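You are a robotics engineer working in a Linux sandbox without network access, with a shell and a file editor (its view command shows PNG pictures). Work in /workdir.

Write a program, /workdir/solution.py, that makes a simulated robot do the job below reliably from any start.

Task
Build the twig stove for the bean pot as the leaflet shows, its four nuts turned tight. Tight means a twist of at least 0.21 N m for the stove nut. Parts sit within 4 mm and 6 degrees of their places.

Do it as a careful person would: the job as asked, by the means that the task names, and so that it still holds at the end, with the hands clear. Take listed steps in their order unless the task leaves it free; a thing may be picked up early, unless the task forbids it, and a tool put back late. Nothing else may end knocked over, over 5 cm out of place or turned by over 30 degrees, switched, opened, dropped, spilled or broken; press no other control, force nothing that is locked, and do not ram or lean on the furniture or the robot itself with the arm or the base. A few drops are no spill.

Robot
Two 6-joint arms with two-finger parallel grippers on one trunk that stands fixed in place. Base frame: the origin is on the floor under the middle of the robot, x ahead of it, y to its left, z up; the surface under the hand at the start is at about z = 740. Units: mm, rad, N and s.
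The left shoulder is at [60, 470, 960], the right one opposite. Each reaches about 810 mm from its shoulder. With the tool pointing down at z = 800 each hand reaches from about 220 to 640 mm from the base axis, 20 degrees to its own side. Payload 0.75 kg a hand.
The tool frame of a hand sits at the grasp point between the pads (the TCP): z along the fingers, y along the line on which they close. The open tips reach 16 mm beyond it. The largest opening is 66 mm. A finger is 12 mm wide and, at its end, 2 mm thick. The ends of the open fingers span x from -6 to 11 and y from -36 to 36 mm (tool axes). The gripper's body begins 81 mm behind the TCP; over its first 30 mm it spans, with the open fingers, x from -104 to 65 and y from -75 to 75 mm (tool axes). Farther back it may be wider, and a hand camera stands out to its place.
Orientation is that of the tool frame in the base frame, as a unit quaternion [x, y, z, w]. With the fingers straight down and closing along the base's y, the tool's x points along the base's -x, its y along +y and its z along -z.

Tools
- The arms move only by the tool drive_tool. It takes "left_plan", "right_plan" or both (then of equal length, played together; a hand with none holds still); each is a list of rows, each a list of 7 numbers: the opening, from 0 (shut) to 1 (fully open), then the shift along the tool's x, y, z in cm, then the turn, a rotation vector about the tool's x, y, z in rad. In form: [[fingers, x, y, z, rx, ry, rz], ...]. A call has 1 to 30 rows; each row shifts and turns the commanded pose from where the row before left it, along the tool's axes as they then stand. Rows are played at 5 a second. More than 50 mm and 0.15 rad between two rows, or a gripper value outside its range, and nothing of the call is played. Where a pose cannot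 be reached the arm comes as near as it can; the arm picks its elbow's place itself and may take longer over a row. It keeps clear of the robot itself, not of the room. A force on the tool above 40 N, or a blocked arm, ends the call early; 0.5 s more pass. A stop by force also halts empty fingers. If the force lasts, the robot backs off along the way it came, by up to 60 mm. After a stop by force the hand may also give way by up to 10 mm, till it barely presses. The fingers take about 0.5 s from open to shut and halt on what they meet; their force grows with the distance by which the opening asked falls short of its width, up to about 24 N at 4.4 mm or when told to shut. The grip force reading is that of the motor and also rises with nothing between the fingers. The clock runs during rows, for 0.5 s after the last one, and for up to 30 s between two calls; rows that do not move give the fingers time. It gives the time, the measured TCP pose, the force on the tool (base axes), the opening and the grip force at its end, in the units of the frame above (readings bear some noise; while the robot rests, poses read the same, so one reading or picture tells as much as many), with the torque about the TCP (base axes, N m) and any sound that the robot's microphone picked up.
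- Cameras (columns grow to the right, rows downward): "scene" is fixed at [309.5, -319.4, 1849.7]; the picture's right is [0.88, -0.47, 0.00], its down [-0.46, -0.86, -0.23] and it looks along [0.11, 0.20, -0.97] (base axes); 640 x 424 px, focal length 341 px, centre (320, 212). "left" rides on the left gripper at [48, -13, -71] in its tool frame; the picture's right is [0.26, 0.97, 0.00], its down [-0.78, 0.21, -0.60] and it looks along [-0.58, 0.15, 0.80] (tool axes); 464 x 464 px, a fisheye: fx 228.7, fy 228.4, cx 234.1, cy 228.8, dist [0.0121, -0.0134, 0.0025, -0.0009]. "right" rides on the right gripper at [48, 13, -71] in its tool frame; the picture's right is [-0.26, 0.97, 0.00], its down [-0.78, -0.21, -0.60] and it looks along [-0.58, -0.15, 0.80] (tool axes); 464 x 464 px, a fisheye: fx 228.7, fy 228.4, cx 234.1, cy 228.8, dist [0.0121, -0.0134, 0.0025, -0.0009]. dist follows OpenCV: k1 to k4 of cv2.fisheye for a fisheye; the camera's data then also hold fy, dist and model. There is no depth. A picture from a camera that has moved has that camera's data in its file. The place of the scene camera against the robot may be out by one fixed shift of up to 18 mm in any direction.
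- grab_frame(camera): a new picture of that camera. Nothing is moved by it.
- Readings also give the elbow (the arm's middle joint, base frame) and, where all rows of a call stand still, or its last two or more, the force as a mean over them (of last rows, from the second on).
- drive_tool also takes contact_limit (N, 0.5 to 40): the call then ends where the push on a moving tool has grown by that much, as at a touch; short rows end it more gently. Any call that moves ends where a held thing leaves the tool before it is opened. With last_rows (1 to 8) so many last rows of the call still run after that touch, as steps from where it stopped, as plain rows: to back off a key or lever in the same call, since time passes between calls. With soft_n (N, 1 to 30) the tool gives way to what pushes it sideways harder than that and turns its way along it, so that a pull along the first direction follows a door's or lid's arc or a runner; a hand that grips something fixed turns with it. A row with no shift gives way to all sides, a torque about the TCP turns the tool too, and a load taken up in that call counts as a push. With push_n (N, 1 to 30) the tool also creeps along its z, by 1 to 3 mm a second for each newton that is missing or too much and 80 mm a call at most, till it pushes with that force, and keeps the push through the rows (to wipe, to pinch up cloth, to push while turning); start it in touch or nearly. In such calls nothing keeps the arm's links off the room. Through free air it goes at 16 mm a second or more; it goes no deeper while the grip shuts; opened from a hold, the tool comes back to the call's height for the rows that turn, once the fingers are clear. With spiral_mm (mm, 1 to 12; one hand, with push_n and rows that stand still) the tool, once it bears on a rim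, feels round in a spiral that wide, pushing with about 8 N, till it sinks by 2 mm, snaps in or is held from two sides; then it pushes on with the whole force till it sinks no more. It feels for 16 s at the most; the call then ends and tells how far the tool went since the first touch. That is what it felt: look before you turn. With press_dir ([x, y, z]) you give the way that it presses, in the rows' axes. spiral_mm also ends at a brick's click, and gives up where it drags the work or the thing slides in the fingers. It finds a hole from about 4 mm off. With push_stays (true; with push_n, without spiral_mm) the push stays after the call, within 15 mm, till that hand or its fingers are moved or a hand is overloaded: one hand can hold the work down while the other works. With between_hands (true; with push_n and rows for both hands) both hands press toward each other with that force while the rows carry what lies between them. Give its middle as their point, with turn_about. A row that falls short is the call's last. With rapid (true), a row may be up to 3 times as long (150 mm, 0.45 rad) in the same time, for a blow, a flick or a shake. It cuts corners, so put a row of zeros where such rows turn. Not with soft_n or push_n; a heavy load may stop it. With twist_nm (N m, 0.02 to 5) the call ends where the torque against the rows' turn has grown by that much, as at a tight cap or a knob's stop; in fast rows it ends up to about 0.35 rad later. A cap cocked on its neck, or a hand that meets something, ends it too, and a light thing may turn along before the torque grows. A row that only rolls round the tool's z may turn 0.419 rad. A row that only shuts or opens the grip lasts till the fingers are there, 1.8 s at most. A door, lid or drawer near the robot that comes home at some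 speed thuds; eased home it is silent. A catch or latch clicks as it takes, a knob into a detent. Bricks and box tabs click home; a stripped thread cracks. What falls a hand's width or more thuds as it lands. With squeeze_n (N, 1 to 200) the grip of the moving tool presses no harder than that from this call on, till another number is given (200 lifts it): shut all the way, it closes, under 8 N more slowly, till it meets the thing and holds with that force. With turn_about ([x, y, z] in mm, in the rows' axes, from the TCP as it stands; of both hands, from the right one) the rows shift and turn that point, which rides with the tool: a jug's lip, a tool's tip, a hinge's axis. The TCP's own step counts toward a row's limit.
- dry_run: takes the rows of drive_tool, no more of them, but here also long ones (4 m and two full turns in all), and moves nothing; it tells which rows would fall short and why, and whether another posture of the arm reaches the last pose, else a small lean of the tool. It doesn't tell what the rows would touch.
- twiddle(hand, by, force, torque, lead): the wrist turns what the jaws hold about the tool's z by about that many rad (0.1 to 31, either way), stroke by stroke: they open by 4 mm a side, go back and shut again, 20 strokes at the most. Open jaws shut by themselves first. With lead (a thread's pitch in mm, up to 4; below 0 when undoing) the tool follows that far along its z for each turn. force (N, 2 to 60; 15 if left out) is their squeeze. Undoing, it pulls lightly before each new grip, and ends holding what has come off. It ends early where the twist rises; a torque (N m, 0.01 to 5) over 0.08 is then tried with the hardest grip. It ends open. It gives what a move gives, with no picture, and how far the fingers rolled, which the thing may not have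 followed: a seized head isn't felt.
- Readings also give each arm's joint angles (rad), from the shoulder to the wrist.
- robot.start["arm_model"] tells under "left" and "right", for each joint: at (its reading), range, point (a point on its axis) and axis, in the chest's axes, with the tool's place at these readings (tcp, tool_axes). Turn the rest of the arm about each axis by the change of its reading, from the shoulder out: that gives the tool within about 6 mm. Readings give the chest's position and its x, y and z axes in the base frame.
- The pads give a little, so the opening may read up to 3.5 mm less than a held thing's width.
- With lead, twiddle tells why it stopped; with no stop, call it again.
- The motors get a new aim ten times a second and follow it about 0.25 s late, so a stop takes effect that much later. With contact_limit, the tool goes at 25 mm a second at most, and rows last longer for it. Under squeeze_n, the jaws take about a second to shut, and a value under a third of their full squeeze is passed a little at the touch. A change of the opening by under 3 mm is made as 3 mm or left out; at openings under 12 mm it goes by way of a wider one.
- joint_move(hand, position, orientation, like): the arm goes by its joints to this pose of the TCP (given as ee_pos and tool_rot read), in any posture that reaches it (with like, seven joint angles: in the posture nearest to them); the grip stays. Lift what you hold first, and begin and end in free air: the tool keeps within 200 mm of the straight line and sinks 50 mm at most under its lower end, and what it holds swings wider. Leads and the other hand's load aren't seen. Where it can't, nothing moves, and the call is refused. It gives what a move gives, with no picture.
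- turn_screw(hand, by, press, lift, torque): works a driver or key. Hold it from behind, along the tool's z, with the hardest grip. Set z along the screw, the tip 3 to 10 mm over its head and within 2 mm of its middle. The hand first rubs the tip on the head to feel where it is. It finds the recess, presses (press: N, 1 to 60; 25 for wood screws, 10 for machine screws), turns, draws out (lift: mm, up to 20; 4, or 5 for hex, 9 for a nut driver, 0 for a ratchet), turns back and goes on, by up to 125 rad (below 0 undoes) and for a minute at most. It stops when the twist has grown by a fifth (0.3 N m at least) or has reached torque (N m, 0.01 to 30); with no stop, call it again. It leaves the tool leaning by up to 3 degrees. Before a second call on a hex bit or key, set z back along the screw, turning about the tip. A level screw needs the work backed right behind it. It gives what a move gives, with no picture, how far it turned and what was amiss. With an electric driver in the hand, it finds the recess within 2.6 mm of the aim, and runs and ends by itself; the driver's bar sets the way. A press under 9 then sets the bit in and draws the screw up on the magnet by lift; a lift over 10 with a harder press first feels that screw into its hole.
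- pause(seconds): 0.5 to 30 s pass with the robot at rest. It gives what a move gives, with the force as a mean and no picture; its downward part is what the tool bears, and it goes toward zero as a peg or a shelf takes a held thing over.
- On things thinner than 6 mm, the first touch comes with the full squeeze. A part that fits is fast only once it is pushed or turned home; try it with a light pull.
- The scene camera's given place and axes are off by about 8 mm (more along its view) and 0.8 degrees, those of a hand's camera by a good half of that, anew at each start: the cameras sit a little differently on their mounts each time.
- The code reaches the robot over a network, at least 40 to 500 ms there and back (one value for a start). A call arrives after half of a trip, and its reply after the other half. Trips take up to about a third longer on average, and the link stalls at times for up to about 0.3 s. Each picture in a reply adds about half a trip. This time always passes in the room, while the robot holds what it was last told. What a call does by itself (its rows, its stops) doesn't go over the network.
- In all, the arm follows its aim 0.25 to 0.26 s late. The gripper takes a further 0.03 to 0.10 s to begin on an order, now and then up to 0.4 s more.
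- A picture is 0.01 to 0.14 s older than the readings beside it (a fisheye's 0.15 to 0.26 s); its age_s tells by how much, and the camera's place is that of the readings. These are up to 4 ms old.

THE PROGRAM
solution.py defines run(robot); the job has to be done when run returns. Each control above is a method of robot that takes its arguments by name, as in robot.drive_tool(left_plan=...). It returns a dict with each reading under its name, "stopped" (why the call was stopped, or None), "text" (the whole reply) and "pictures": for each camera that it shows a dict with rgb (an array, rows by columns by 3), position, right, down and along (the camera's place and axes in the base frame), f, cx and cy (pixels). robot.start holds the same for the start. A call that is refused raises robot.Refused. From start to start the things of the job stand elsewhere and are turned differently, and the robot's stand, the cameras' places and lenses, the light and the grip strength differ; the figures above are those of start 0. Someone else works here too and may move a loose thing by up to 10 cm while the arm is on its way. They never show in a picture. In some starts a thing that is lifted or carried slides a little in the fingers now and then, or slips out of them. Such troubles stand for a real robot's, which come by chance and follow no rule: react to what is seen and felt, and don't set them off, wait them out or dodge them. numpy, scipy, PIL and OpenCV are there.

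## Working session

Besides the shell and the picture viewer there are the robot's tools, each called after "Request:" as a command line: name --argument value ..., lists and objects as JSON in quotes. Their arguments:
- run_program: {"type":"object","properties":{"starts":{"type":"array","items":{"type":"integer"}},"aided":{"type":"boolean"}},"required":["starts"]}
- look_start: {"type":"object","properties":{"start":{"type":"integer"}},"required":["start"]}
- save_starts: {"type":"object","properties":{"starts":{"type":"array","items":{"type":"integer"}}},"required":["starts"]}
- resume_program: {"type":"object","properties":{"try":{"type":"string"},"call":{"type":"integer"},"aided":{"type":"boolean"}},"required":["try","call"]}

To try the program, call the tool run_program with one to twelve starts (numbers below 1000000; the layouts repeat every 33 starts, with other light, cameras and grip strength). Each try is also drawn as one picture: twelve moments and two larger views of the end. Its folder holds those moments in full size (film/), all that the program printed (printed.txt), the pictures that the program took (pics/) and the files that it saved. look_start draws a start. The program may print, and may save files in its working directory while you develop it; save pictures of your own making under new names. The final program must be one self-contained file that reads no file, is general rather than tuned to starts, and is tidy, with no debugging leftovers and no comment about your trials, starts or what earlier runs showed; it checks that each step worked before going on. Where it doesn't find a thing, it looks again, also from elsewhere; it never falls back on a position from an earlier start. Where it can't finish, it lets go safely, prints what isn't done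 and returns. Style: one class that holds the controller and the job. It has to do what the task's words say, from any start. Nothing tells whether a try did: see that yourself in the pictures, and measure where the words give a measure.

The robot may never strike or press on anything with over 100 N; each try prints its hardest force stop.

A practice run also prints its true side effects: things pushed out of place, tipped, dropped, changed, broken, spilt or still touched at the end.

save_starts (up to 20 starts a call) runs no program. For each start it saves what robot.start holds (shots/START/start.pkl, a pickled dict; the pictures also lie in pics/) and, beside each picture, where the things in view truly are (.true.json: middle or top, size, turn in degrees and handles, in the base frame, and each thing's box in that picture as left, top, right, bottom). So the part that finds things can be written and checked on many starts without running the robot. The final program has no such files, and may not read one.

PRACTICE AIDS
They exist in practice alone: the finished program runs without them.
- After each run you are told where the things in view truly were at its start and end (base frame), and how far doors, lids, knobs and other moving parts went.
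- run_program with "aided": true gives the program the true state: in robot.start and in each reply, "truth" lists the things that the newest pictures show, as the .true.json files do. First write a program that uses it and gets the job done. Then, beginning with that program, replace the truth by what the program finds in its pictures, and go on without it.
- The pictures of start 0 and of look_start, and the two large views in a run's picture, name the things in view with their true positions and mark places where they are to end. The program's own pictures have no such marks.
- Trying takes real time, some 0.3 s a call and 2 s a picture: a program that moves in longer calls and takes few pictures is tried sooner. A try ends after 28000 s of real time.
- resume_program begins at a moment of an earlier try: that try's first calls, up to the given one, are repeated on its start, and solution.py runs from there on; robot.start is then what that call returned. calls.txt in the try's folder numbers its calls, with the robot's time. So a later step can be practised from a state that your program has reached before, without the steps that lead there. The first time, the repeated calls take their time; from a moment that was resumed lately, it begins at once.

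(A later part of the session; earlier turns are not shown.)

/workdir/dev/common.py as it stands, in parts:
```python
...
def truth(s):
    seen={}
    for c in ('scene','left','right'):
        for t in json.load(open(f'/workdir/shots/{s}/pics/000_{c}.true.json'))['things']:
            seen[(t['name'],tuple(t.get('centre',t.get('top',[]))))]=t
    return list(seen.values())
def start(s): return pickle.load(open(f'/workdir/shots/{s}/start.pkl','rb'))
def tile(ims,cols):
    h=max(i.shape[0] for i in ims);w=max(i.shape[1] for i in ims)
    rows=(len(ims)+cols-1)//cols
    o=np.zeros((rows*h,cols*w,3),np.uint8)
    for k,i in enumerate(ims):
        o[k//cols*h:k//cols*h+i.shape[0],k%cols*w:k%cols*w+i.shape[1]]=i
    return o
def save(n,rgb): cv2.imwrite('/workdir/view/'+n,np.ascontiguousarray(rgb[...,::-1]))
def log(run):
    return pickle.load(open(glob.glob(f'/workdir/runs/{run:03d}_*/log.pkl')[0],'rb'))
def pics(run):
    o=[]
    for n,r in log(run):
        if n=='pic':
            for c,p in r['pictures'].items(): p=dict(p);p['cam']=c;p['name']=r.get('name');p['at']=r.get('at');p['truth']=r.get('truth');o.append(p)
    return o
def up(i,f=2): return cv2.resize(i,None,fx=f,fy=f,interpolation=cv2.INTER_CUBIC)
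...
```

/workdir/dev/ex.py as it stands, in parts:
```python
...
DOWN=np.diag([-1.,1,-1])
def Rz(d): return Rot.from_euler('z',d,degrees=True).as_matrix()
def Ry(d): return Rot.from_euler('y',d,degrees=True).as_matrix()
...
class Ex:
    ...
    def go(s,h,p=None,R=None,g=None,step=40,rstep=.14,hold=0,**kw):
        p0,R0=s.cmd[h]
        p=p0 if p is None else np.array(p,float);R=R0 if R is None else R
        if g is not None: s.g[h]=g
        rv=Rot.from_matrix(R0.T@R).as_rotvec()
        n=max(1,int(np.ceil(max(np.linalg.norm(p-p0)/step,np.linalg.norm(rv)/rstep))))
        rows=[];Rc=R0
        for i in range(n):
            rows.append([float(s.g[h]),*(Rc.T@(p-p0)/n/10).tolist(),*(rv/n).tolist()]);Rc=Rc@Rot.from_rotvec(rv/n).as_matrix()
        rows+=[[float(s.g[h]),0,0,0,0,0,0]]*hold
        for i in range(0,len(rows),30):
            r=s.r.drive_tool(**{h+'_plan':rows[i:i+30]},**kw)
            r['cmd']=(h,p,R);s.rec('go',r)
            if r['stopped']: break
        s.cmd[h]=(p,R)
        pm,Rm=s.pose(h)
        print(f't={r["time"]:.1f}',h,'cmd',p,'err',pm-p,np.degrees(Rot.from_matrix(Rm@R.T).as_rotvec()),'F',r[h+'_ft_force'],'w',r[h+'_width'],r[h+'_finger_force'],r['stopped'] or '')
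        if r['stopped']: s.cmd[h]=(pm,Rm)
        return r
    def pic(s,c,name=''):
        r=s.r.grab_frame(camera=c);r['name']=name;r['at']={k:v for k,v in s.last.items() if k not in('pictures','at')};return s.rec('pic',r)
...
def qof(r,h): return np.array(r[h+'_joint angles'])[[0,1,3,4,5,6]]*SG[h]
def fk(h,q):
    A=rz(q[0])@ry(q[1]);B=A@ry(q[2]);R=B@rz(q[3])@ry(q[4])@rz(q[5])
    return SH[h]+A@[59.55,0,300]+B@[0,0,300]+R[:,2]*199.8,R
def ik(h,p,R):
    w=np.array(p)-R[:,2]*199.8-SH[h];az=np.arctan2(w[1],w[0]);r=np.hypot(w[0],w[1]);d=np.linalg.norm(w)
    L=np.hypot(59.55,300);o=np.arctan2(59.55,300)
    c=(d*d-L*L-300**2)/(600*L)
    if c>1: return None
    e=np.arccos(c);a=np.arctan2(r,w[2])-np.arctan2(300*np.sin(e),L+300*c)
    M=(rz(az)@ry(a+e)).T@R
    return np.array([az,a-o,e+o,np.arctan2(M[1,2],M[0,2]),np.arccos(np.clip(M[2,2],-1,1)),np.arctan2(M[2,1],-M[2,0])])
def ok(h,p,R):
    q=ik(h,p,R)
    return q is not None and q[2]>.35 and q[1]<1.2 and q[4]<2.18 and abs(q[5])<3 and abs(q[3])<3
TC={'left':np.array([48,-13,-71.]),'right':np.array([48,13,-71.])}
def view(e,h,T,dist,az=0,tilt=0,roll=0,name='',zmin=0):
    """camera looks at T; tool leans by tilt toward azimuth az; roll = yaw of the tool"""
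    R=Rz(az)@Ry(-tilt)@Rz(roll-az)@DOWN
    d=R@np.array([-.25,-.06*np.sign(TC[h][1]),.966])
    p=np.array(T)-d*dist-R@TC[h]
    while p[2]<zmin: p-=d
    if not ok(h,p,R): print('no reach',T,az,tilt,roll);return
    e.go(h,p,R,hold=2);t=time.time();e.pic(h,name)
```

View /workdir/view/a.png

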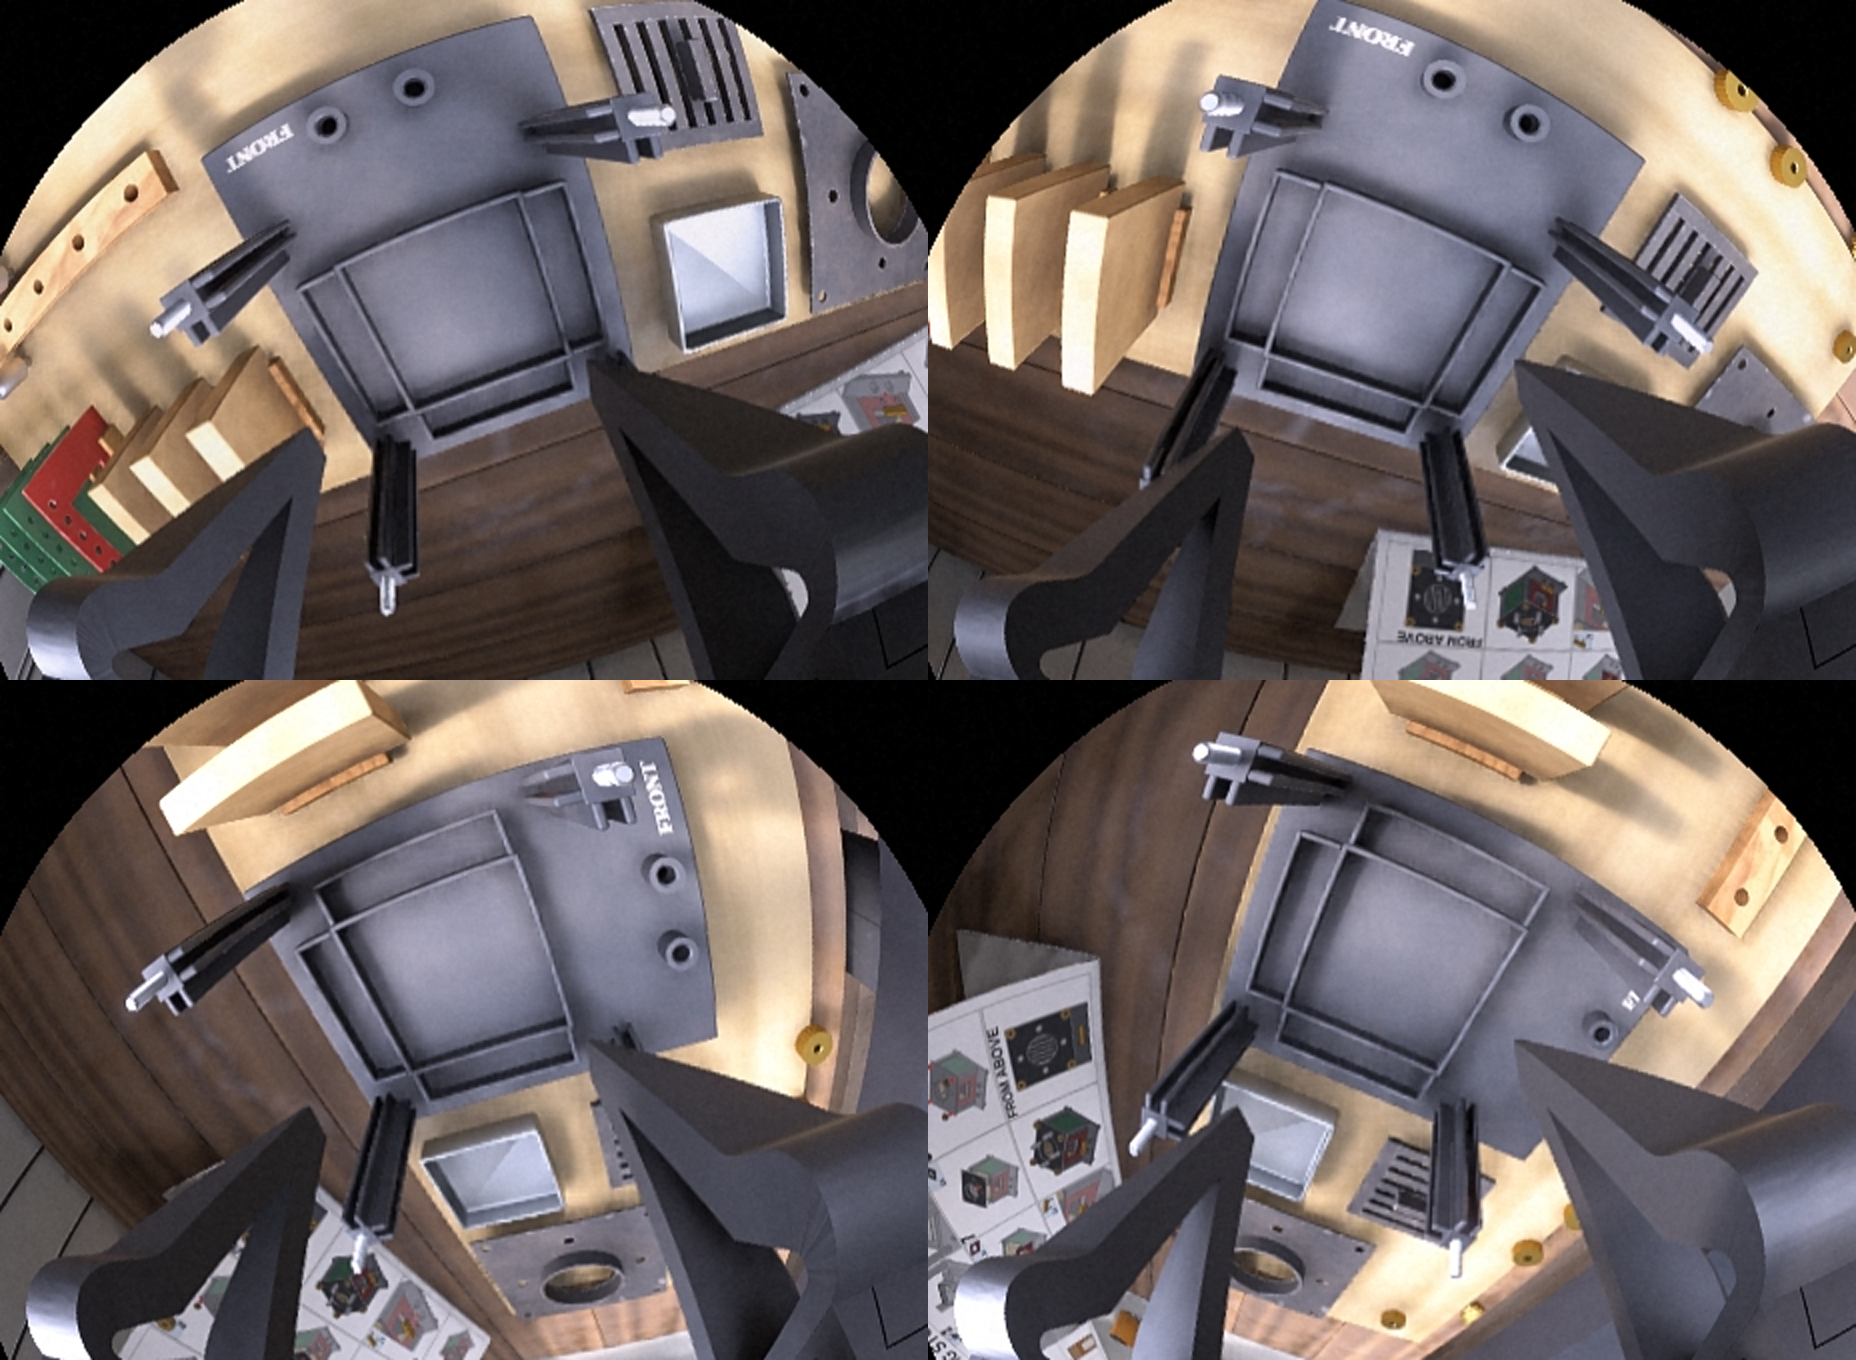

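```bash
cd /workdir/dev; python3 -c "
from common import *
from ex import *
L=log(6)
std=set(L[0][1].keys())|{'cmd','truth','taken','name','at','left_mean force','right_mean force'}
for n,r in L:
    if n=='go':
        ex={k:v for k,v in r.items() if k not in std and 'allow' not in k}
        h,p,R=r['cmd']
        if ex: print(r['time'],ex,qof(r,h))
for n,r in L[:30]:
    if n=='go':
        h,p,R=r['cmd'];q=qof(r,h);pm=np.array(r[h+'_ee_pos']);Rm=Rot.from_quat(r[h+'_tool_rot']).as_matrix()
        pf,Rf=fk(h,q)
        print(r['time'],pf-pm,np.degrees(Rot.from_matrix(Rf@Rm.T).as_rotvec()),'dq',(q-ik(h,p,R))*1000,r['chest position'])
for p in pics(6)[:16]:
    r=p['at'];h='right';pm=np.array(r[h+'_ee_pos']);Rm=Rot.from_quat(r[h+'_tool_rot']).as_matrix()
    print(Rm.T@(p['position']-pm),Rm.T@p['along']*100,p['age_s'])
"
```

```text
42.9 {'right hand out of reach, approached as far as the arm can': "row 6 (row 6: the arm can't take that pose from this posture; short by 4.0 mm and 0.017 rad)"} [ 0.69 -0.64  2.89  2.18  0.11 -2.26]
44.0 {'right hand out of reach, approached as far as the arm can': "row 1 (row 1: the arm can't take that pose from this posture; short by 29.0 mm and 0.122 rad)"} [ 0.7  -0.64  2.89  2.27  0.1  -2.33]
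45.2 {'right hand out of reach, approached as far as the arm can': "row 1 (row 1: the arm can't take that pose from this posture; short by 24.0 mm and 0.122 rad)"} [ 0.7  -0.63  2.89  2.21  0.09 -2.27]
47.1 {'right hand out of reach, approached as far as the arm can': 'row 5 (row 5: joint 6 at its end (1 is at the shoulder); short by 3.0 mm and 0.07 rad)'} [ 0.74 -0.63  2.88  2.28  0.07 -2.91]
48.7 {'right hand out of reach, approached as far as the arm can': 'row 3 (row 3: joint 6 at its end (1 is at the shoulder); short by 4.0 mm and 0.14 rad)'} [ 0.74 -0.65  2.89  2.19  0.05 -3.07]
57.5 {'right hand out of reach, approached as far as the arm can': "row 2 (row 2: the arm would meet the robot's body; short by 2.0 mm and 0.14 rad)"} [-0.52  0.18  2.88  1.77  0.93 -0.71]
58.6 {'right hand out of reach, approached as far as the arm can': "row 1 (row 1: the arm would meet the robot's body; short by 17.0 mm and 0.14 rad)"} [-0.52  0.18  2.88  1.77  0.93 -0.7 ]
59.8 {'right hand out of reach, approached as far as the arm can': "row 1 (row 1: the arm would meet the robot's body; short by 31.0 mm and 0.017 rad)"} [-0.52  0.18  2.88  1.77  0.93 -0.7 ]
62.1 {'stops so far': '1, the hardest at 95 N', 'stopped in row 4 (right hand)': 'the force on the tool passed its limit at 95 N (the readings are from after the stop); the commanded pose is now the measured one'} [-0.16  0.43  2.77  2.22  1.03 -0.79]
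64.7 {'stops so far': '2, the hardest at 95 N', 'stopped in row 8 (right hand)': 'the force on the tool passed its limit at 47 N (the readings are from after the stop); the commanded pose is now the measured one'} [ 0.6   0.2   2.29  2.81  0.29 -0.55]
65.8 {'right hand out of reach, approached as far as the arm can': 'row 2 (row 2: joint 4 at its end (1 is at the shoulder); short by 6.0 mm and 0.14 rad)', 'stops so far': '2, the hardest at 95 N'} [ 0.62  0.2   2.3   3.05  0.26 -0.67]
67.0 {'stops so far': '3, the hardest at 95 N', 'stopped in row 3 (right hand)': 'the force on the tool passed its limit at 40 N (the readings are from after the stop); the commanded pose is now the measured one'} [ 0.59  0.31  2.21  3.05  0.28 -0.7 ]
68.1 {'right hand out of reach, approached as far as the arm can': 'row 1 (row 1: joint 4 at its end (1 is at the shoulder); short by 21.0 mm and 0.017 rad)', 'stops so far': '3, the hardest at 95 N'} [ 0.6   0.29  2.19  3.05  0.22 -0.71]
71.8 {'stops so far': '3, the hardest at 95 N'} [0.62 0.54 1.42 0.01 1.19 0.61]
73.7 {'stops so far': '3, the hardest at 95 N'} [ 0.96  0.36  2.14 -0.59  0.51  1.45]
75.8 {'stops so far': '3, the hardest at 95 N'} [0.46 0.02 2.15 0.01 0.98 0.44]
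77.2 {'stops so far': '4, the hardest at 95 N', 'stopped in row 4 (right hand)': 'the force on the tool passed its limit at 40 N (the readings are from after the stop); the commanded pose is now the measured one'} [0.33 0.23 1.94 0.01 0.97 0.3 ]
79.7 {'stops so far': '4, the hardest at 95 N'} [ 0.84 -0.07  2.43 -1.09  0.57  1.72]
83.4 {'stops so far': '4, the hardest at 95 N'} [ 0.19  0.29  1.78  0.39  1.05 -1.58]
87.2 {'stops so far': '4, the hardest at 95 N'} [0.08 0.24 1.81 0.   1.1  0.07]
89.6 {'stops so far': '4, the hardest at 95 N'} [ 0.19 -0.38  2.7  -0.73  0.18  0.87]
93.5 {'stops so far': '4, the hardest at 95 N'} [-0.2   0.27  1.8   0.38  1.17 -1.92]
99.5 {'stops so far': '4, the hardest at 95 N'} [ 0.8   0.28  1.73 -0.61  1.37  2.56]
102.8 {'stops so far': '4, the hardest at 95 N'} [ 0.3  -0.29  2.25 -0.    1.19  0.29]
104.4 {'stops so far': '4, the hardest at 95 N'} [ 0.28 -0.03  2.4  -0.    0.76  0.28]
107.9 {'stops so far': '4, the hardest at 95 N'} [-0.59  0.06  2.65  0.99  0.96 -2.63]
111.8 {'right hand out of reach, approached as far as the arm can': 'row 14 (row 14: joint 4 at its end (1 is at the shoulder); short by 2.0 mm and 0.07 rad)', 'stops so far': '4, the hardest at 95 N'} [-0.21 -0.26  2.88  2.99  0.07 -2.5 ]
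114.5 {'stops so far': '4, the hardest at 95 N'} [ 0.46 -0.52  2.46  3.06 -1.15 -2.98]
2.4 [-0.03 -0.07 -0.12] [0.04 0.12 0.06] dq [  8.07   2.32   8.16  -9.74 -16.09   7.5 ] [0.1, 0.1, 960.0]
5.1 [-0.07 -0.32  0.36] [-0.03 -0.03 -0.  ] dq [-0.78  3.34  1.28 -0.69  9.05 -2.6 ] [0.1, 0.1, 960.0]
7.6 [-0.11 -0.4   0.28] [-0.08  0.08  0.1 ] dq [  1.96  22.78 -10.15  -2.41  10.01   4.  ] [0.1, 0.1, 960.0]
10.1 [-0.21  0.07  0.18] [-0.06 -0.02 -0.  ] dq [ 3.69 10.17 -3.76 -4.3   9.17  7.6 ] [0.1, 0.1, 960.0]
12.6 [-0.09  0.22  0.23] [-0.01 -0.09 -0.05] dq [ 2.36  2.22 -0.24 -3.14  3.55  0.75] [0.1, 0.1, 960.0]
15.3 [-0.16  0.24 -0.42] [-0.04 -0.06  0.02] dq [-0.58  7.22 -6.07 -4.48  6.42 -0.05] [0.1, 0.1, 960.0]
19.0 [-0.12 -0.17 -0.28] [-0.03  0.1   0.06] dq [ -0.31  28.17 -10.76  -4.3    7.17  -4.4 ] [0.1, 0.1, 960.0]
22.7 [-0.18  0.63  0.17] [ 0.07 -0.01  0.  ] dq [-2.78 19.34 -5.72 -0.69  9.05 -2.6 ] [0.1, 0.1, 960.0]
25.2 [-0.03 -0.34 -0.  ] [-0.04  0.03  0.01] dq [-2.89  0.6   2.37 -0.23  2.71 -6.23] [0.1, 0.1, 960.0]
27.7 [-0.55 -0.17 -0.59] [0.01 0.04 0.08] dq [ 2.13  0.35  4.34  0.87  0.98 -6.44] [0.1, 0.1, 960.0]
31.6 [0.18 0.36 0.52] [0.   0.04 0.03] dq [ 0.22 28.34 -9.72 -2.69  4.05  4.4 ] [0.1, 0.1, 960.0]
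33.5 [-0.31  0.23  0.08] [ 0.03 -0.01  0.03] dq [-1.56 20.69 -5.62  1.2   5.32 -0.78] [0.1, 0.1, 960.0]
36.0 [-0.04 -0.12 -0.86] [-0.09 -0.03  0.08] dq [  5.97  17.35  -9.42 -15.79  14.4   12.68] [0.1, 0.1, 960.0]
38.5 [ 0.12 -0.46  0.08] [-0.03 -0.03  0.05] dq [ 2.35 -1.58  1.28 -6.27  5.23 11.34] [0.1, 0.1, 960.0]
40.6 [-0.11 -0.    0.07] [-0.04 -0.08  0.05] dq [ 2.72  1.34 -8.12 -0.16 -0.78  4.18] [0.1, 0.1, 960.0]
[ 48.37  12.11 -70.48] [-57.79 -15.39  80.15] 0.25
[ 48.65  12.46 -70.31] [-57.67 -15.31  80.25] 0.248
[ 48.65  12.97 -70.17] [-57.54 -15.38  80.32] 0.227
[ 48.19  13.7  -70.27] [-57.55 -15.41  80.31] 0.233
[ 47.73  13.55 -70.29] [-57.57 -15.27  80.33] 0.258
[ 48.91  12.8  -70.33] [-57.67 -15.27  80.24] 0.242
[ 48.3   12.36 -70.32] [-57.75 -15.42  80.17] 0.257
[ 47.67  12.15 -70.47] [-57.81 -15.3   80.15] 0.245
[ 47.31  12.2  -70.5 ] [-57.66 -15.16  80.28] 0.234
[ 48.11  12.26 -70.41] [-57.64 -15.49  80.23] 0.232
[ 48.24  11.85 -70.29] [-57.8  -15.42  80.14] 0.241
[ 48.88  12.34 -70.67] [-57.82 -15.32  80.14] 0.24
[ 48.89  13.08 -70.54] [-57.67 -15.35  80.24] 0.229
[ 49.07  12.78 -70.85] [-57.69 -15.34  80.22] 0.255
[ 48.99  13.31 -71.31] [-57.42 -16.6   80.18] 0.239
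[ 49.12  12.61 -70.97] [-57.72 -15.51  80.18] 0.241
```

```bash
cd /workdir/dev; python3 -c "
from common import *
P=pics(6)
print([(i,p['name']) for i,p in enumerate(P)])
save('a.png',tile([up(P[i]['rgb'][:330],1.4) for i in (10,11,13,27,28,30,32,33,34)],3))
"
```

```text
[(0, 'base'), (1, 'base'), (2, 'base'), (3, 'base'), (4, 'base'), (5, 'base'), (6, 'base'), (7, 'base'), (8, 'base'), (9, 'base'), (10, 'base'), (11, 'base'), (12, 'base'), (13, 'base'), (14, 'base'), (15, 'base'), (16, 'post'), (17, 'post'), (18, 'post'), (19, 'post'), (20, 'post'), (21, 'post'), (22, 'post'), (23, 'in'), (24, 'in'), (25, 'apron'), (26, 'rack'), (27, 'rack'), (28, 'rack'), (29, 'rack'), (30, 'rack'), (31, 'rack'), (32, 'front'), (33, 'rest'), (34, 'rest'), (35, 'bar'), (36, '')]
```

View /workdir/view/a.png

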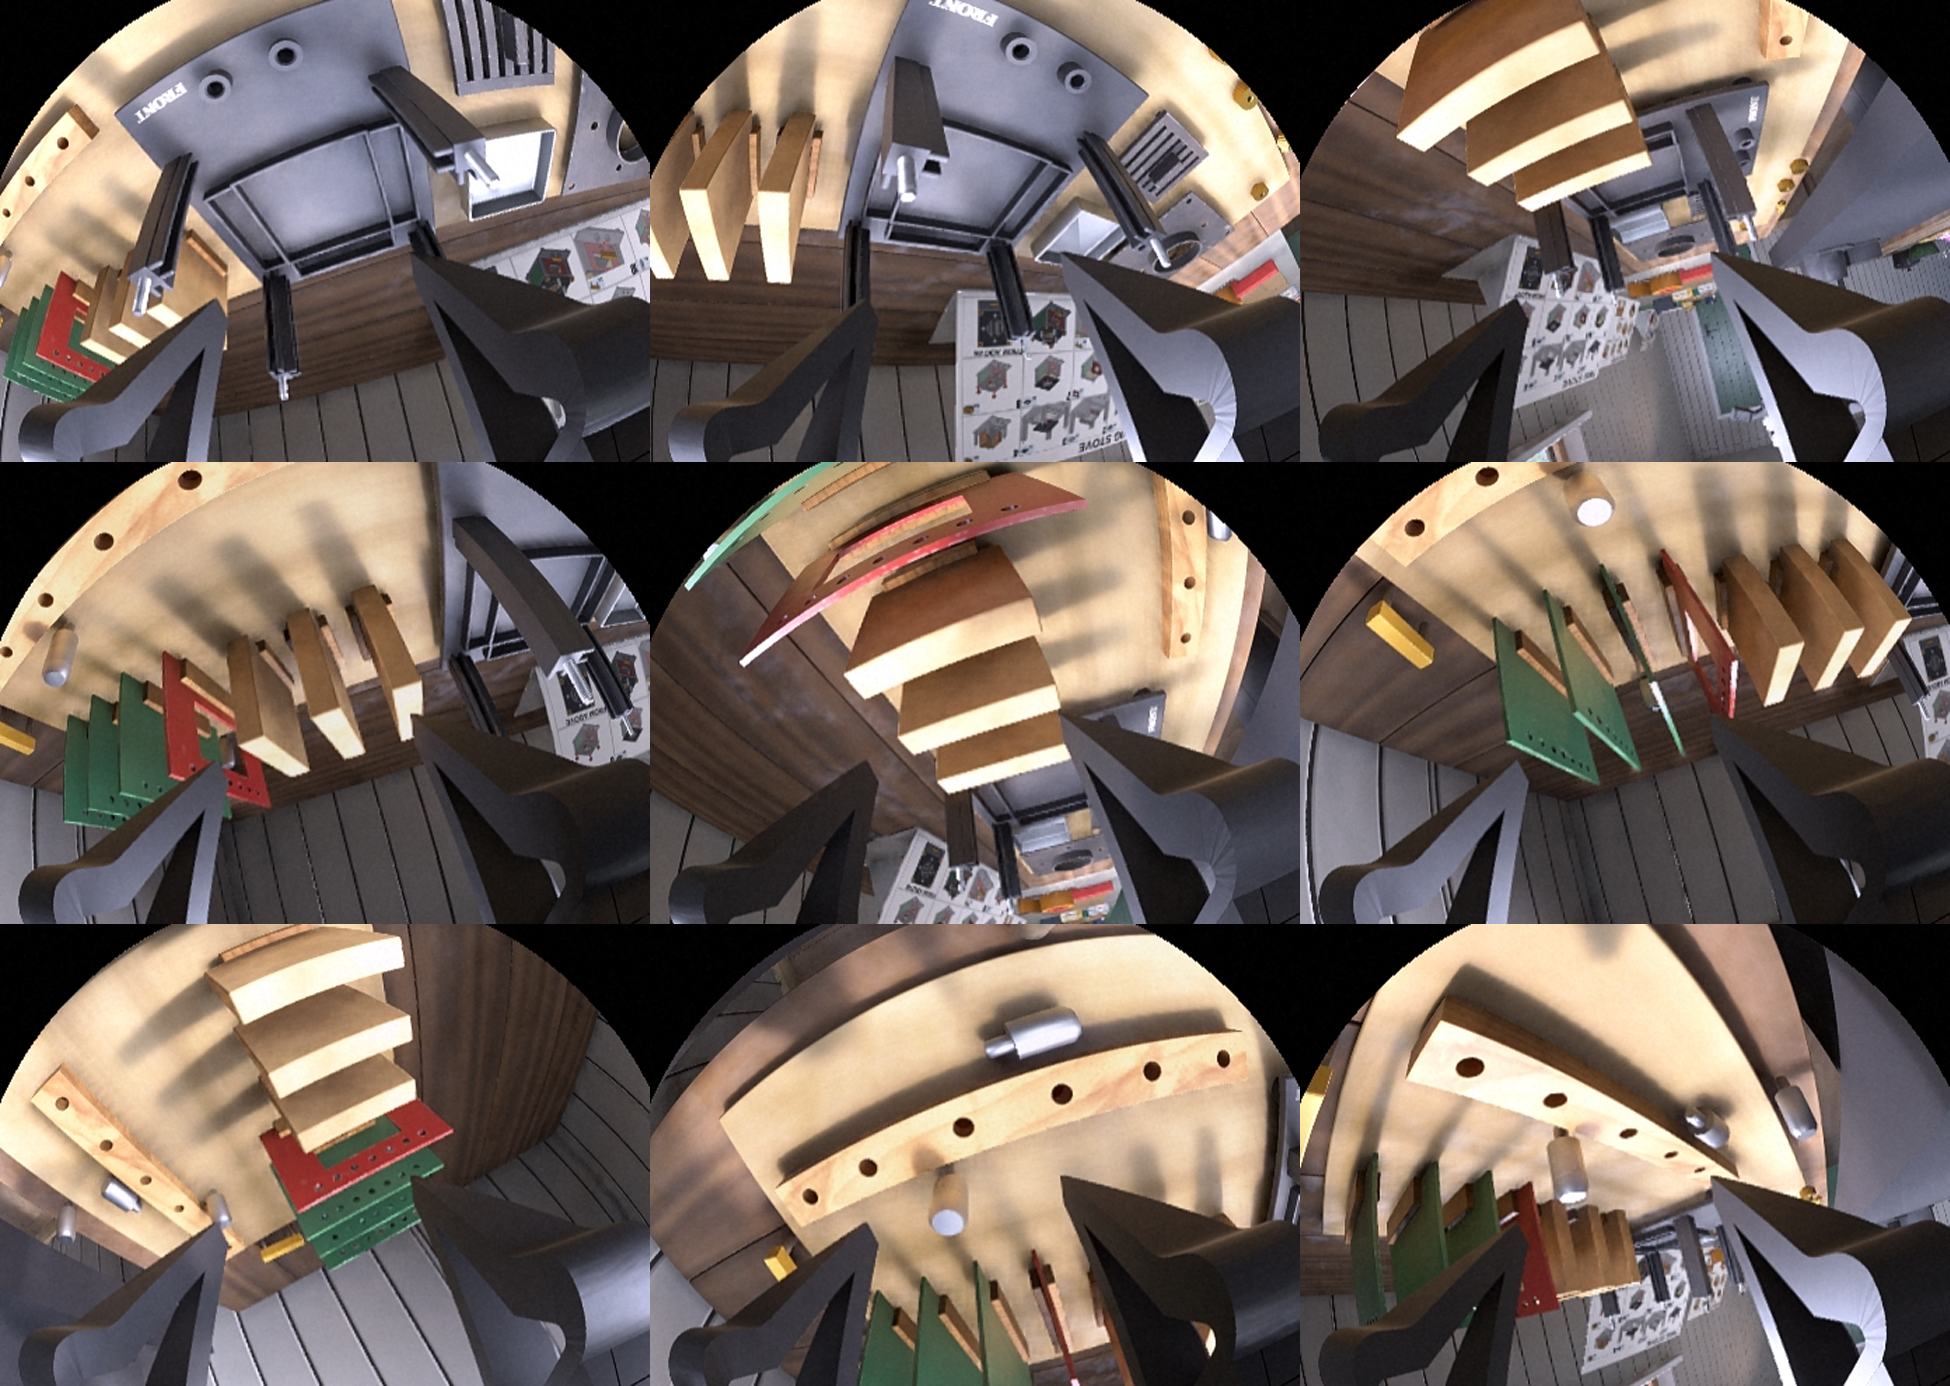

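```bash
cd /workdir/dev; python3 -c "
from common import *
for s in list(range(35))+[66]:
    o=[]
    for c in('left','right'):
        g=start(s)['pictures'][c]['rgb'].mean(2).astype('f4')[60:400,60:400]
        a=cv2.GaussianBlur(g,(0,0),.7);b=cv2.GaussianBlur(g,(0,0),2)
        m=lambda x:np.percentile(np.hypot(*np.gradient(x)),99)
        o+=[m(a)/m(b),np.median(np.abs(g-a)),g.mean()]
    print(s,np.array(o),[t['centre'][:2] for t in truth(s) if t['name']=='stove base'])
" | column -c 200
```

```text
bash: column: command not found
Exception ignored on flushing sys.stdout:
BrokenPipeError: [Errno 32] Broken pipe
```

```bash
cd /workdir/dev; python3 -c "
from common import *
for s in list(range(35))+[66]:
    o=[]
    for c in('left','right'):
        g=start(s)['pictures'][c]['rgb'].mean(2).astype('f4')[60:400,60:400]
        a=cv2.GaussianBlur(g,(0,0),.7);b=cv2.GaussianBlur(g,(0,0),2)
        m=lambda x:np.percentile(np.hypot(*np.gradient(x)),99)
        o+=['%.2f/%.1f/%.0f'%(m(a)/m(b),np.median(np.abs(g-a)),g.mean())]
    print(s,*o,end=' | ')
"
```

```text
0 1.81/0.5/128 1.88/0.8/101 | 1 1.64/1.1/130 2.01/0.9/117 | 2 1.83/0.7/145 1.80/0.5/95 | 3 1.87/1.0/136 1.66/0.8/96 | 4 1.76/0.9/118 1.92/1.0/87 | 5 1.92/1.0/124 1.72/0.4/106 | 6 1.83/0.6/135 2.17/0.8/106 | 7 1.75/0.6/122 2.04/0.5/110 | 8 2.06/0.5/104 1.86/1.0/77 | 9 1.89/0.7/136 1.90/0.8/107 | 10 1.63/1.0/122 1.92/0.6/97 | 11 1.90/0.7/118 2.28/0.6/67 | 12 1.98/0.5/104 2.21/0.4/87 | 13 1.88/0.7/114 2.05/1.0/68 | 14 2.00/0.6/133 2.08/0.7/113 | 15 1.89/0.9/116 2.06/0.7/92 | 16 1.78/0.6/112 1.99/0.8/67 | 17 1.81/0.5/136 2.10/0.7/84 | 18 1.84/1.1/119 1.85/0.3/61 | 19 1.62/0.5/93 1.89/0.4/67 | 20 1.82/0.8/108 2.12/0.4/63 | 21 1.64/0.4/135 1.98/0.5/86 | 22 1.72/0.6/138 1.74/0.5/99 | 23 1.71/0.9/106 1.95/0.4/85 | 24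 1.87/0.5/118 1.81/0.4/71 | 25 1.78/0.6/128 2.20/0.5/88 | 26 2.12/0.7/113 1.88/0.6/94 | 27 2.10/0.7/127 1.74/0.5/85 | 28 1.73/1.1/114 1.94/1.0/94 | 29 1.96/0.8/139 2.31/0.9/93 | 30 2.12/0.9/129 1.94/0.4/96 | 31 2.02/1.1/120 2.13/1.1/77 | 32 1.85/0.8/141 1.91/0.9/73 | 33 1.85/1.0/104 1.87/0.5/85 | 34 1.78/0.8/124 1.77/0.8/83 | 66 1.85/1.0/124 1.81/0.7/72 | 
```

```bash
cd /workdir; python3 - <<'E'
s=open('dev/ex.py').read()
s=s.replace("""        rows=[];Rc=R0
""","""        rows=[];Rc=R0
        qs=[ik(h,p0+(p-p0)*i/n,R0@Rot.from_rotvec(rv*i/n).as_matrix()) for i in range(n+1)]
        if not all(ok(h,p0+(p-p0)*i/n,R0@Rot.from_rotvec(rv*i/n).as_matrix()) for i in range(1,n+1)) or np.abs(np.diff(qs,axis=0)).max()>1:
            print('BAD PATH',p);return None
""")
s=s.replace("q[4]<2.18 and","0.3<q[4]<2.18 and q[2]<2.8 and")
s=s.replace("            if r['stopped']: break\n","            if r['stopped']: break\n            assert 'out of reach' not in r['text'],r['text']\n")
s=s.replace("e.go(h,p,R,hold=2);t=time.time();e.pic(h,name)","e.go(h,p,R,hold=2) and e.pic(h,name)")
open('dev/ex.py','w').write(s)
E
cat > solution.py <<'E'
import sys,os
sys.path.insert(0,'/workdir/dev')
from ex import *
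def run(robot):
    e=Ex(robot)
    b=[t for t in robot.start['truth'] if t['name']=='stove base'][0]['centre']
    try:
      if b[1]<-100:
        e.go('left',[300,330,1050])
        C=np.array([442.5,-108,770])
        h='right'
        for dx,dy,roll in((-74,-74,0),(-74,-74,90),(-74,-74,170),(-74,-74,45),(74,-74,0),(74,-74,-90),(-74,74,0),(-74,74,90)):
            view(e,h,C+[dx,dy,100],100,45,3,roll,'post',zmin=922)
        e.go(h,C+[0,0,160],DOWN)
        for roll in (0,90,170,0,-90):
            e.go(h,C+[0,0,160],Rz(roll)@DOWN)
            e.go(h,C+[0,0,90],hold=2);e.pic(h,'in')
            e.go(h,C+[0,0,160])
        e.go(h,None,DOWN)
        e.go(h,[310,-108,930])
        view(e,h,C+[-110,0,0],130,0,10,0,'apron',zmin=830)
        e.go(h,[310,-108,930],DOWN)
        # fingers
        e.go(h,[330,-250,950],DOWN)
        for g in (.8,.6,.4,.2,0):
            e.go(h,g=g,hold=2);e.pic(h,'fingers')
        # gripper seen by the other hand
        e.go(h,[330,-80,1030],DOWN,g=1)
        e.go('left',[330,160,1060],Rz(-90)@Ry(-65)@DOWN)
        for roll,g in((0,1),(90,1),(90,0),(170,0),(0,0),(-90,0),(-90,1)):
            e.go(h,None,Rz(roll)@DOWN,g=g,hold=2);e.pic('left','grip')
      else:
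        h='left'
        e.go('right',[300,-330,1050])
        for T,d in(([442,270,770],170),([477,107,765],130),([352,107,765],130)):
            for az,tilt,roll in((-40,0,0),(-40,0,-90),(-40,30,-40),(0,25,0)):
                view(e,h,T,d,az,tilt,roll,'part',zmin=830 if T[1]>200 else 850)
        e.go(h,[300,200,950],DOWN,hold=2);e.pic(h,'nuts')
      e.pic('scene')
    finally: e.save()
E
```

```text
(no output)
```

Request:
run_program --starts '[6,30]' --aided true

```text
start 6: the program ran to its end; ended at 107 s after 71 calls; force stops 0; side effects: none; picture: runs/007_start6/film.png
truly, at the start (base frame, mm): stove base middle [419.0, -108.0, 821.0], turned -90.0 degrees; ash pan middle [477.0, 57.0, 763.0], turned -90.0 degrees; fire grate middle [352.0, 57.0, 766.0], turned -90.0 degrees; fire brick middle [462.0, -238.0, 795.0], turned 0.0 degrees; fire brick middle [462.0, -286.0, 795.0], turned 0.0 degrees; fire brick middle [462.0, -334.0, 795.0], turned 0.0 degrees; stove wall middle [457.0, -501.0, 801.0], turned 0.0 degrees; stove wall middle [457.0, -461.0, 801.0], turned 0.0 degrees; stove wall middle [457.0, -421.0, 801.0], turned 0.0 degrees; stove front middle [457.0, -381.0, 801.0], turned 0.0 degrees; stove top middle [442.0, 220.0, 771.0], turned -90.0 degrees; pot rest middle [554.0, -431.0, 762.0], turned -107.0 degrees; pot rest middle [328.0, -413.0, 774.0], turned 90.0 degrees; pot rest middle [267.0, -376.0, 774.0], turned 169.0 degrees; pot rest middle [209.0, -325.0, 762.0], turned -47.0 degrees; twig bar middle [347.0, -548.0, 758.0], turned -9.0 degrees
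truly, at the end (base frame, mm): stove base middle [419.0, -108.0, 821.0], turned -90.0 degrees; ash pan middle [477.0, 57.0, 763.0], turned -90.0 degrees; fire grate middle [352.0, 57.0, 766.0], turned -90.0 degrees; fire brick middle [462.0, -238.0, 795.0], turned 0.0 degrees; fire brick middle [462.0, -286.0, 795.0], turned 0.0 degrees; fire brick middle [462.0, -334.0, 795.0], turned 0.0 degrees; stove wall middle [457.0, -501.0, 801.0], turned 0.0 degrees; stove wall middle [457.0, -461.0, 801.0], turned 0.0 degrees; stove wall middle [457.0, -421.0, 801.0], turned 0.0 degrees; stove front middle [457.0, -381.0, 801.0], turned 0.0 degrees; stove top middle [442.0, 220.0, 771.0], turned -90.0 degrees; pot rest middle [554.0, -431.0, 762.0], turned -107.0 degrees; pot rest middle [328.0, -413.0, 774.0], turned 90.0 degrees; pot rest middle [267.0, -376.0, 774.0], turned 169.0 degrees; pot rest middle [209.0, -325.0, 762.0], turned -47.0 degrees; twig bar middle [347.0, -548.0, 758.0], turned -9.0 degrees
r [ -1.5  -1.7 -18.4] [-1.37  1.37 -0.23] F [1.5, 0.6, -4.1] w 66.0 0.0 
t=59.2 right cmd [ 442.5 -108.   930. ] err [ -0.2  -0.8 -12.1] [-1.22  1.05 -0.  ] F [-0.1, 0.0, -2.6] w 66.0 0.1 
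t=60.7 right cmd [ 442.5 -108.   860. ] err [2.6 1.8 4.1] [ 0.   -0.32 -0.  ] F [1.4, 1.2, 1.9] w 66.0 0.2 
t=62.0 right cmd [ 442.5 -108.   930. ] err [ -0.3  -0.9 -16.6] [-1.38  1.22 -0.16] F [1.6, 1.2, -3.4] w 66.0 0.1 
t=65.1 right cmd [ 442.5 -108.   930. ] err [  1.4   0.6 -10.8] [-1.03  0.92 -0.57] F [8.9, 9.2, 0.7] w 66.0 0.0 
t=66.6 right cmd [ 310. -108.  930.] err [ 2.   1.2 -8.7] [-1.15  0.57  0.23] F [5.6, 7.6, 0.2] w 66.0 0.0 
t=68.2 right cmd [ 336.63 -112.96  830.07] err [2.57 0.76 3.93] [ 0.01 -0.1  -0.11] F [0.8, 0.1, 2.8] w 66.0 0.1 
t=69.8 right cmd [ 310. -108.  930.] err [  0.8  -1.  -12.1] [-1.49  0.46 -0.23] F [-0.5, -0.2, -3.6] w 66.0 0.1 
t=71.3 right cmd [ 330. -250.  950.] err [ 1.3  3.1 -2.7] [-0.69  0.57 -0.46] F [5.4, 4.7, 1.5] w 66.0 0.1 
t=72.5 right cmd [ 330. -250.  950.] err [ 0.9  2.5 -3.2] [-0.46  0.46  0.  ] F [5.2, 4.8, -0.7] w 53.1 0.0 
t=74.3 right cmd [ 330. -250.  950.] err [ 1.   2.2 -3.1] [-0.57  0.34  0.  ] F [4.4, 1.9, -2.3] w 39.9 0.2 
t=76.0 right cmd [ 330. -250.  950.] err [ 0.8  2.  -3.1] [-0.46  0.46  0.  ] F [3.9, 3.3, -2.4] w 26.1 0.1 
t=77.7 right cmd [ 330. -250.  950.] err [ 0.   2.5 -2.8] [-0.57  0.34 -0.11] F [5.2, 3.9, -1.3] w 12.9 0.0 
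t=79.4 right cmd [ 330. -250.  950.] err [ 0.1  2.1 -2.8] [-0.57  0.34 -0.11] F [4.7, 4.3, -1.4] w 0.0 18.3 
t=81.3 right cmd [ 330.  -80. 1030.] err [ 1.4 -0.5  0.1] [-0.46  0.11  0.11] F [-5.6, -7.4, -2.9] w 66.0 0.1 
t=84.8 left cmd [ 330.  160. 1060.] err [-4.5  1.8  0.2] [-0.29  0.02 -0.11] F [-5.5, 2.0, -1.8] w 66.0 0.1 
t=86.0 right cmd [ 330.  -80. 1030.] err [1.9 0.  0.7] [-0.46  0.11  0.  ] F [-4.8, -5.9, -3.2] w 66.0 0.1 
t=89.8 right cmd [ 330.  -80. 1030.] err [ 1.7  1.5 -2.9] [-0.41 -0.08 -0.65] F [1.6, 3.6, 1.9] w 66.0 0.0 
t=91.7 right cmd [ 330.  -80. 1030.] err [ 1.7  1.4 -2.9] [-0.41 -0.08 -0.32] F [-0.3, -0.2, -0.4] w 0.0 17.8 
t=95.0 right cmd [ 330.  -80. 1030.] err [ 1.6  1.3 -3. ] [-0.47 -0.07 -0.33] F [-2.9, -4.0, -2.2] w 0.0 18.2 
t=100.7 right cmd [ 330.  -80. 1030.] err [ 1.4  1.5 -1.5] [-0.34 -0.11  0.11] F [1.1, 1.8, 2.0] w 0.0 18.0 
t=104.4 right cmd [ 330.  -80. 1030.] err [ 1.4  1.4 -1.9] [-0.41 -0.08  0.16] F [1.8, 1.9, 0.8] w 0.0 18.4 
t=106.3 right cmd [ 330.  -80. 1030.] err [ 1.4  1.3 -2. ] [-0.57 -0.08 -0.32] F [1.8, 2.0, 2.2] w 66.0 0.2

start 30: the program ran to its end; ended at 33 s after 24 calls; force stops 0; side effects: none; picture: runs/007_start30/film.png
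truly, at the start (base frame, mm): stove base middle [419.0, -58.0, 821.0], turned -90.0 degrees; ash pan middle [477.0, 107.0, 763.0], turned -90.0 degrees; fire grate middle [352.0, 107.0, 766.0], turned -90.0 degrees; fire brick middle [462.0, -188.0, 795.0], turned 0.0 degrees; fire brick middle [462.0, -236.0, 795.0], turned 0.0 degrees; fire brick middle [462.0, -284.0, 795.0], turned 0.0 degrees; stove wall middle [457.0, -451.0, 801.0], turned 0.0 degrees; stove wall middle [457.0, -411.0, 801.0], turned 0.0 degrees; stove wall middle [457.0, -371.0, 801.0], turned 0.0 degrees; stove front middle [457.0, -331.0, 801.0], turned 0.0 degrees; stove top middle [442.0, 270.0, 771.0], turned -90.0 degrees; pot rest middle [537.0, -180.0, 774.0], turned 152.0 degrees; pot rest middle [284.0, -75.0, 774.0], turned 91.0 degrees; pot rest middle [341.0, -499.0, 762.0], turned 109.0 degrees; twig bar middle [211.0, -402.0, 758.0], turned 89.0 degrees; stove nut middle [313.0, 391.0, 747.0], turned -115.0 degrees
truly, at the end (base frame, mm): stove base middle [419.0, -58.0, 821.0], turned -90.0 degrees; ash pan middle [477.0, 107.0, 763.0], turned -90.0 degrees; fire grate middle [352.0, 107.0, 766.0], turned -90.0 degrees; fire brick middle [462.0, -188.0, 795.0], turned 0.0 degrees; fire brick middle [462.0, -236.0, 795.0], turned 0.0 degrees; fire brick middle [462.0, -284.0, 795.0], turned 0.0 degrees; stove wall middle [457.0, -451.0, 801.0], turned 0.0 degrees; stove wall middle [457.0, -411.0, 801.0], turned 0.0 degrees; stove wall middle [457.0, -371.0, 801.0], turned 0.0 degrees; stove front middle [457.0, -331.0, 801.0], turned 0.0 degrees; stove top middle [442.0, 270.0, 771.0], turned -90.0 degrees; pot rest middle [537.0, -180.0, 774.0], turned 152.0 degrees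; pot rest middle [493.0, -489.0, 762.0], turned -40.0 degrees; pot rest middle [284.0, -75.0, 774.0], turned 91.0 degrees; pot rest middle [341.0, -499.0, 762.0], turned 109.0 degrees; twig bar middle [211.0, -402.0, 758.0], turned 89.0 degrees
t=1.0 right cmd [ 300. -330. 1050.] err [2.1 1.  0.3] [-0.11  0.11  0.  ] F [6.4, 4.0, 2.6] w 65.9 0.1 
t=3.6 left cmd [447.5  272.8  863.22] err [ 0.8  -3.    6.08] [-0.57 -0.34  0.23] F [0.8, -0.5, 2.8] w 65.9 0.1 
t=7.1 left cmd [444.8  264.5  863.22] err [-0.5   0.    1.48] [-0.65  0.16  0.4 ] F [-1.8, 0.7, 0.6] w 65.9 0.1 
no reach [442, 270, 770] -40 30 -40
t=10.6 left cmd [407.59 272.8  856.81] err [ 0.31 -0.6  -2.71] [-0.27  0.76  0.17] F [5.6, -4.2, -3.2] w 65.9 0.1 
t=12.8 left cmd [484.5  110.28 850.49] err [-0.7   0.12  3.21] [-0.23 -0.11  0.23] F [-9.9, 7.3, -0.7] w 65.9 0.1 
t=16.3 left cmd [480.28  99.5  850.49] err [0.62 0.2  2.81] [-0.4   0.24  0.4 ] F [-6.3, 5.7, 0.4] w 65.9 0.1 
t=19.0 left cmd [445.02 137.25 850.62] err [-0.52 -0.15 -6.92] [ 0.25  1.03 -0.25] F [6.0, -6.2, -4.1] w 65.9 0.2 
t=21.4 left cmd [443.86 109.92 850.27] err [-1.26  0.08  2.53] [-0.45  0.04 -0.1 ] F [-4.4, 6.6, 0.0] w 65.9 0.1 
t=23.3 left cmd [359.5  110.28 850.49] err [-3.4   0.92 -8.89] [0.57 0.8  0.23] F [0.5, -0.7, -4.7] w 65.9 0.1 
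t=26.9 left cmd [355.28  99.5  850.49] err [0.52 1.2  0.71] [0.   0.16 0.65] F [-0.7, 0.3, 0.6] w 65.9 0.2 
no reach [352, 107, 765] -40 30 -40
t=30.4 left cmd [318.86 109.92 850.27] err [ 0.34 -0.02 -1.47] [0.31 0.29 0.19] F [1.4, -1.6, -3.0] w 65.9 0.1 
t=32.3 left cmd [300. 200. 950.] err [-3.2 -0.4 -4.8] [ 0.34  0.34 -0.34] F [0.2, -0.6, -4.4] w 65.9 0.1
```

```bash
ls /workdir/runs; grep -h -c BAD /workdir/runs/00[78]*/printed.txt
```

```text
002_start1
004_start0
005_start6
006_start6
007_start30
007_start6
0
0
```

```bash
cd /workdir/dev; ls -l --time-style=full-iso ../runs/007*/{solution.py,log.pkl,film.png,pics/000_left.png} | cut -c30-; sed -i "s|glob.glob(f'/workdir/runs/{run:03d}_\*/log.pkl')\[0\]|glob.glob(f'/workdir/runs/{run:03d}_*/log.pkl' if isinstance(run,int) else f'/workdir/runs/{run[0]:03d}_start{run[1]}/log.pkl')[0]|" common.py; python3 -c "
from common import *
P=pics((7,6))
print([(i,p['name']) for i,p in enumerate(P)])
save('a.png',tile([up(P[i]['rgb'][20:300,70:390],2) for i in (0,1,2,4,8,9)],3))
save('b.png',tile([up(P[i]['rgb'][0:260,100:360],1.8) for i in (19,20,21,23)]+[P[i]['rgb'] for i in (14,16,17,18)],4))
P=pics((7,30))
save('c.png',tile([up(P[i]['rgb'][0:280,70:390],2) for i in (0,2,3,5,7,9)],3))
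"
```

```text
0662 1970-01-01 00:00:00.000000000 +0000 ../runs/007_start30/film.png
2037 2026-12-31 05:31:29.552811290 +0000 ../runs/007_start30/log.pkl
2121 1970-01-01 00:00:00.000000000 +0000 ../runs/007_start30/pics/000_left.png
1671 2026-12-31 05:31:05.235133721 +0000 ../runs/007_start30/solution.py
8977 1970-01-01 00:00:00.000000000 +0000 ../runs/007_start6/film.png
3886 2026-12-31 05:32:18.832813091 +0000 ../runs/007_start6/log.pkl
7317 1970-01-01 00:00:00.000000000 +0000 ../runs/007_start6/pics/000_left.png
1671 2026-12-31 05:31:04.849380564 +0000 ../runs/007_start6/solution.py
[(0, 'post'), (1, 'post'), (2, 'post'), (3, 'post'), (4, 'post'), (5, 'post'), (6, 'post'), (7, 'post'), (8, 'in'), (9, 'in'), (10, 'in'), (11, 'in'), (12, 'in'), (13, 'apron'), (14, 'fingers'), (15, 'fingers'), (16, 'fingers'), (17, 'fingers'), (18, 'fingers'), (19, 'grip'), (20, 'grip'), (21, 'grip'), (22, 'grip'), (23, 'grip'), (24, 'grip'), (25, 'grip'), (26, '')]
```

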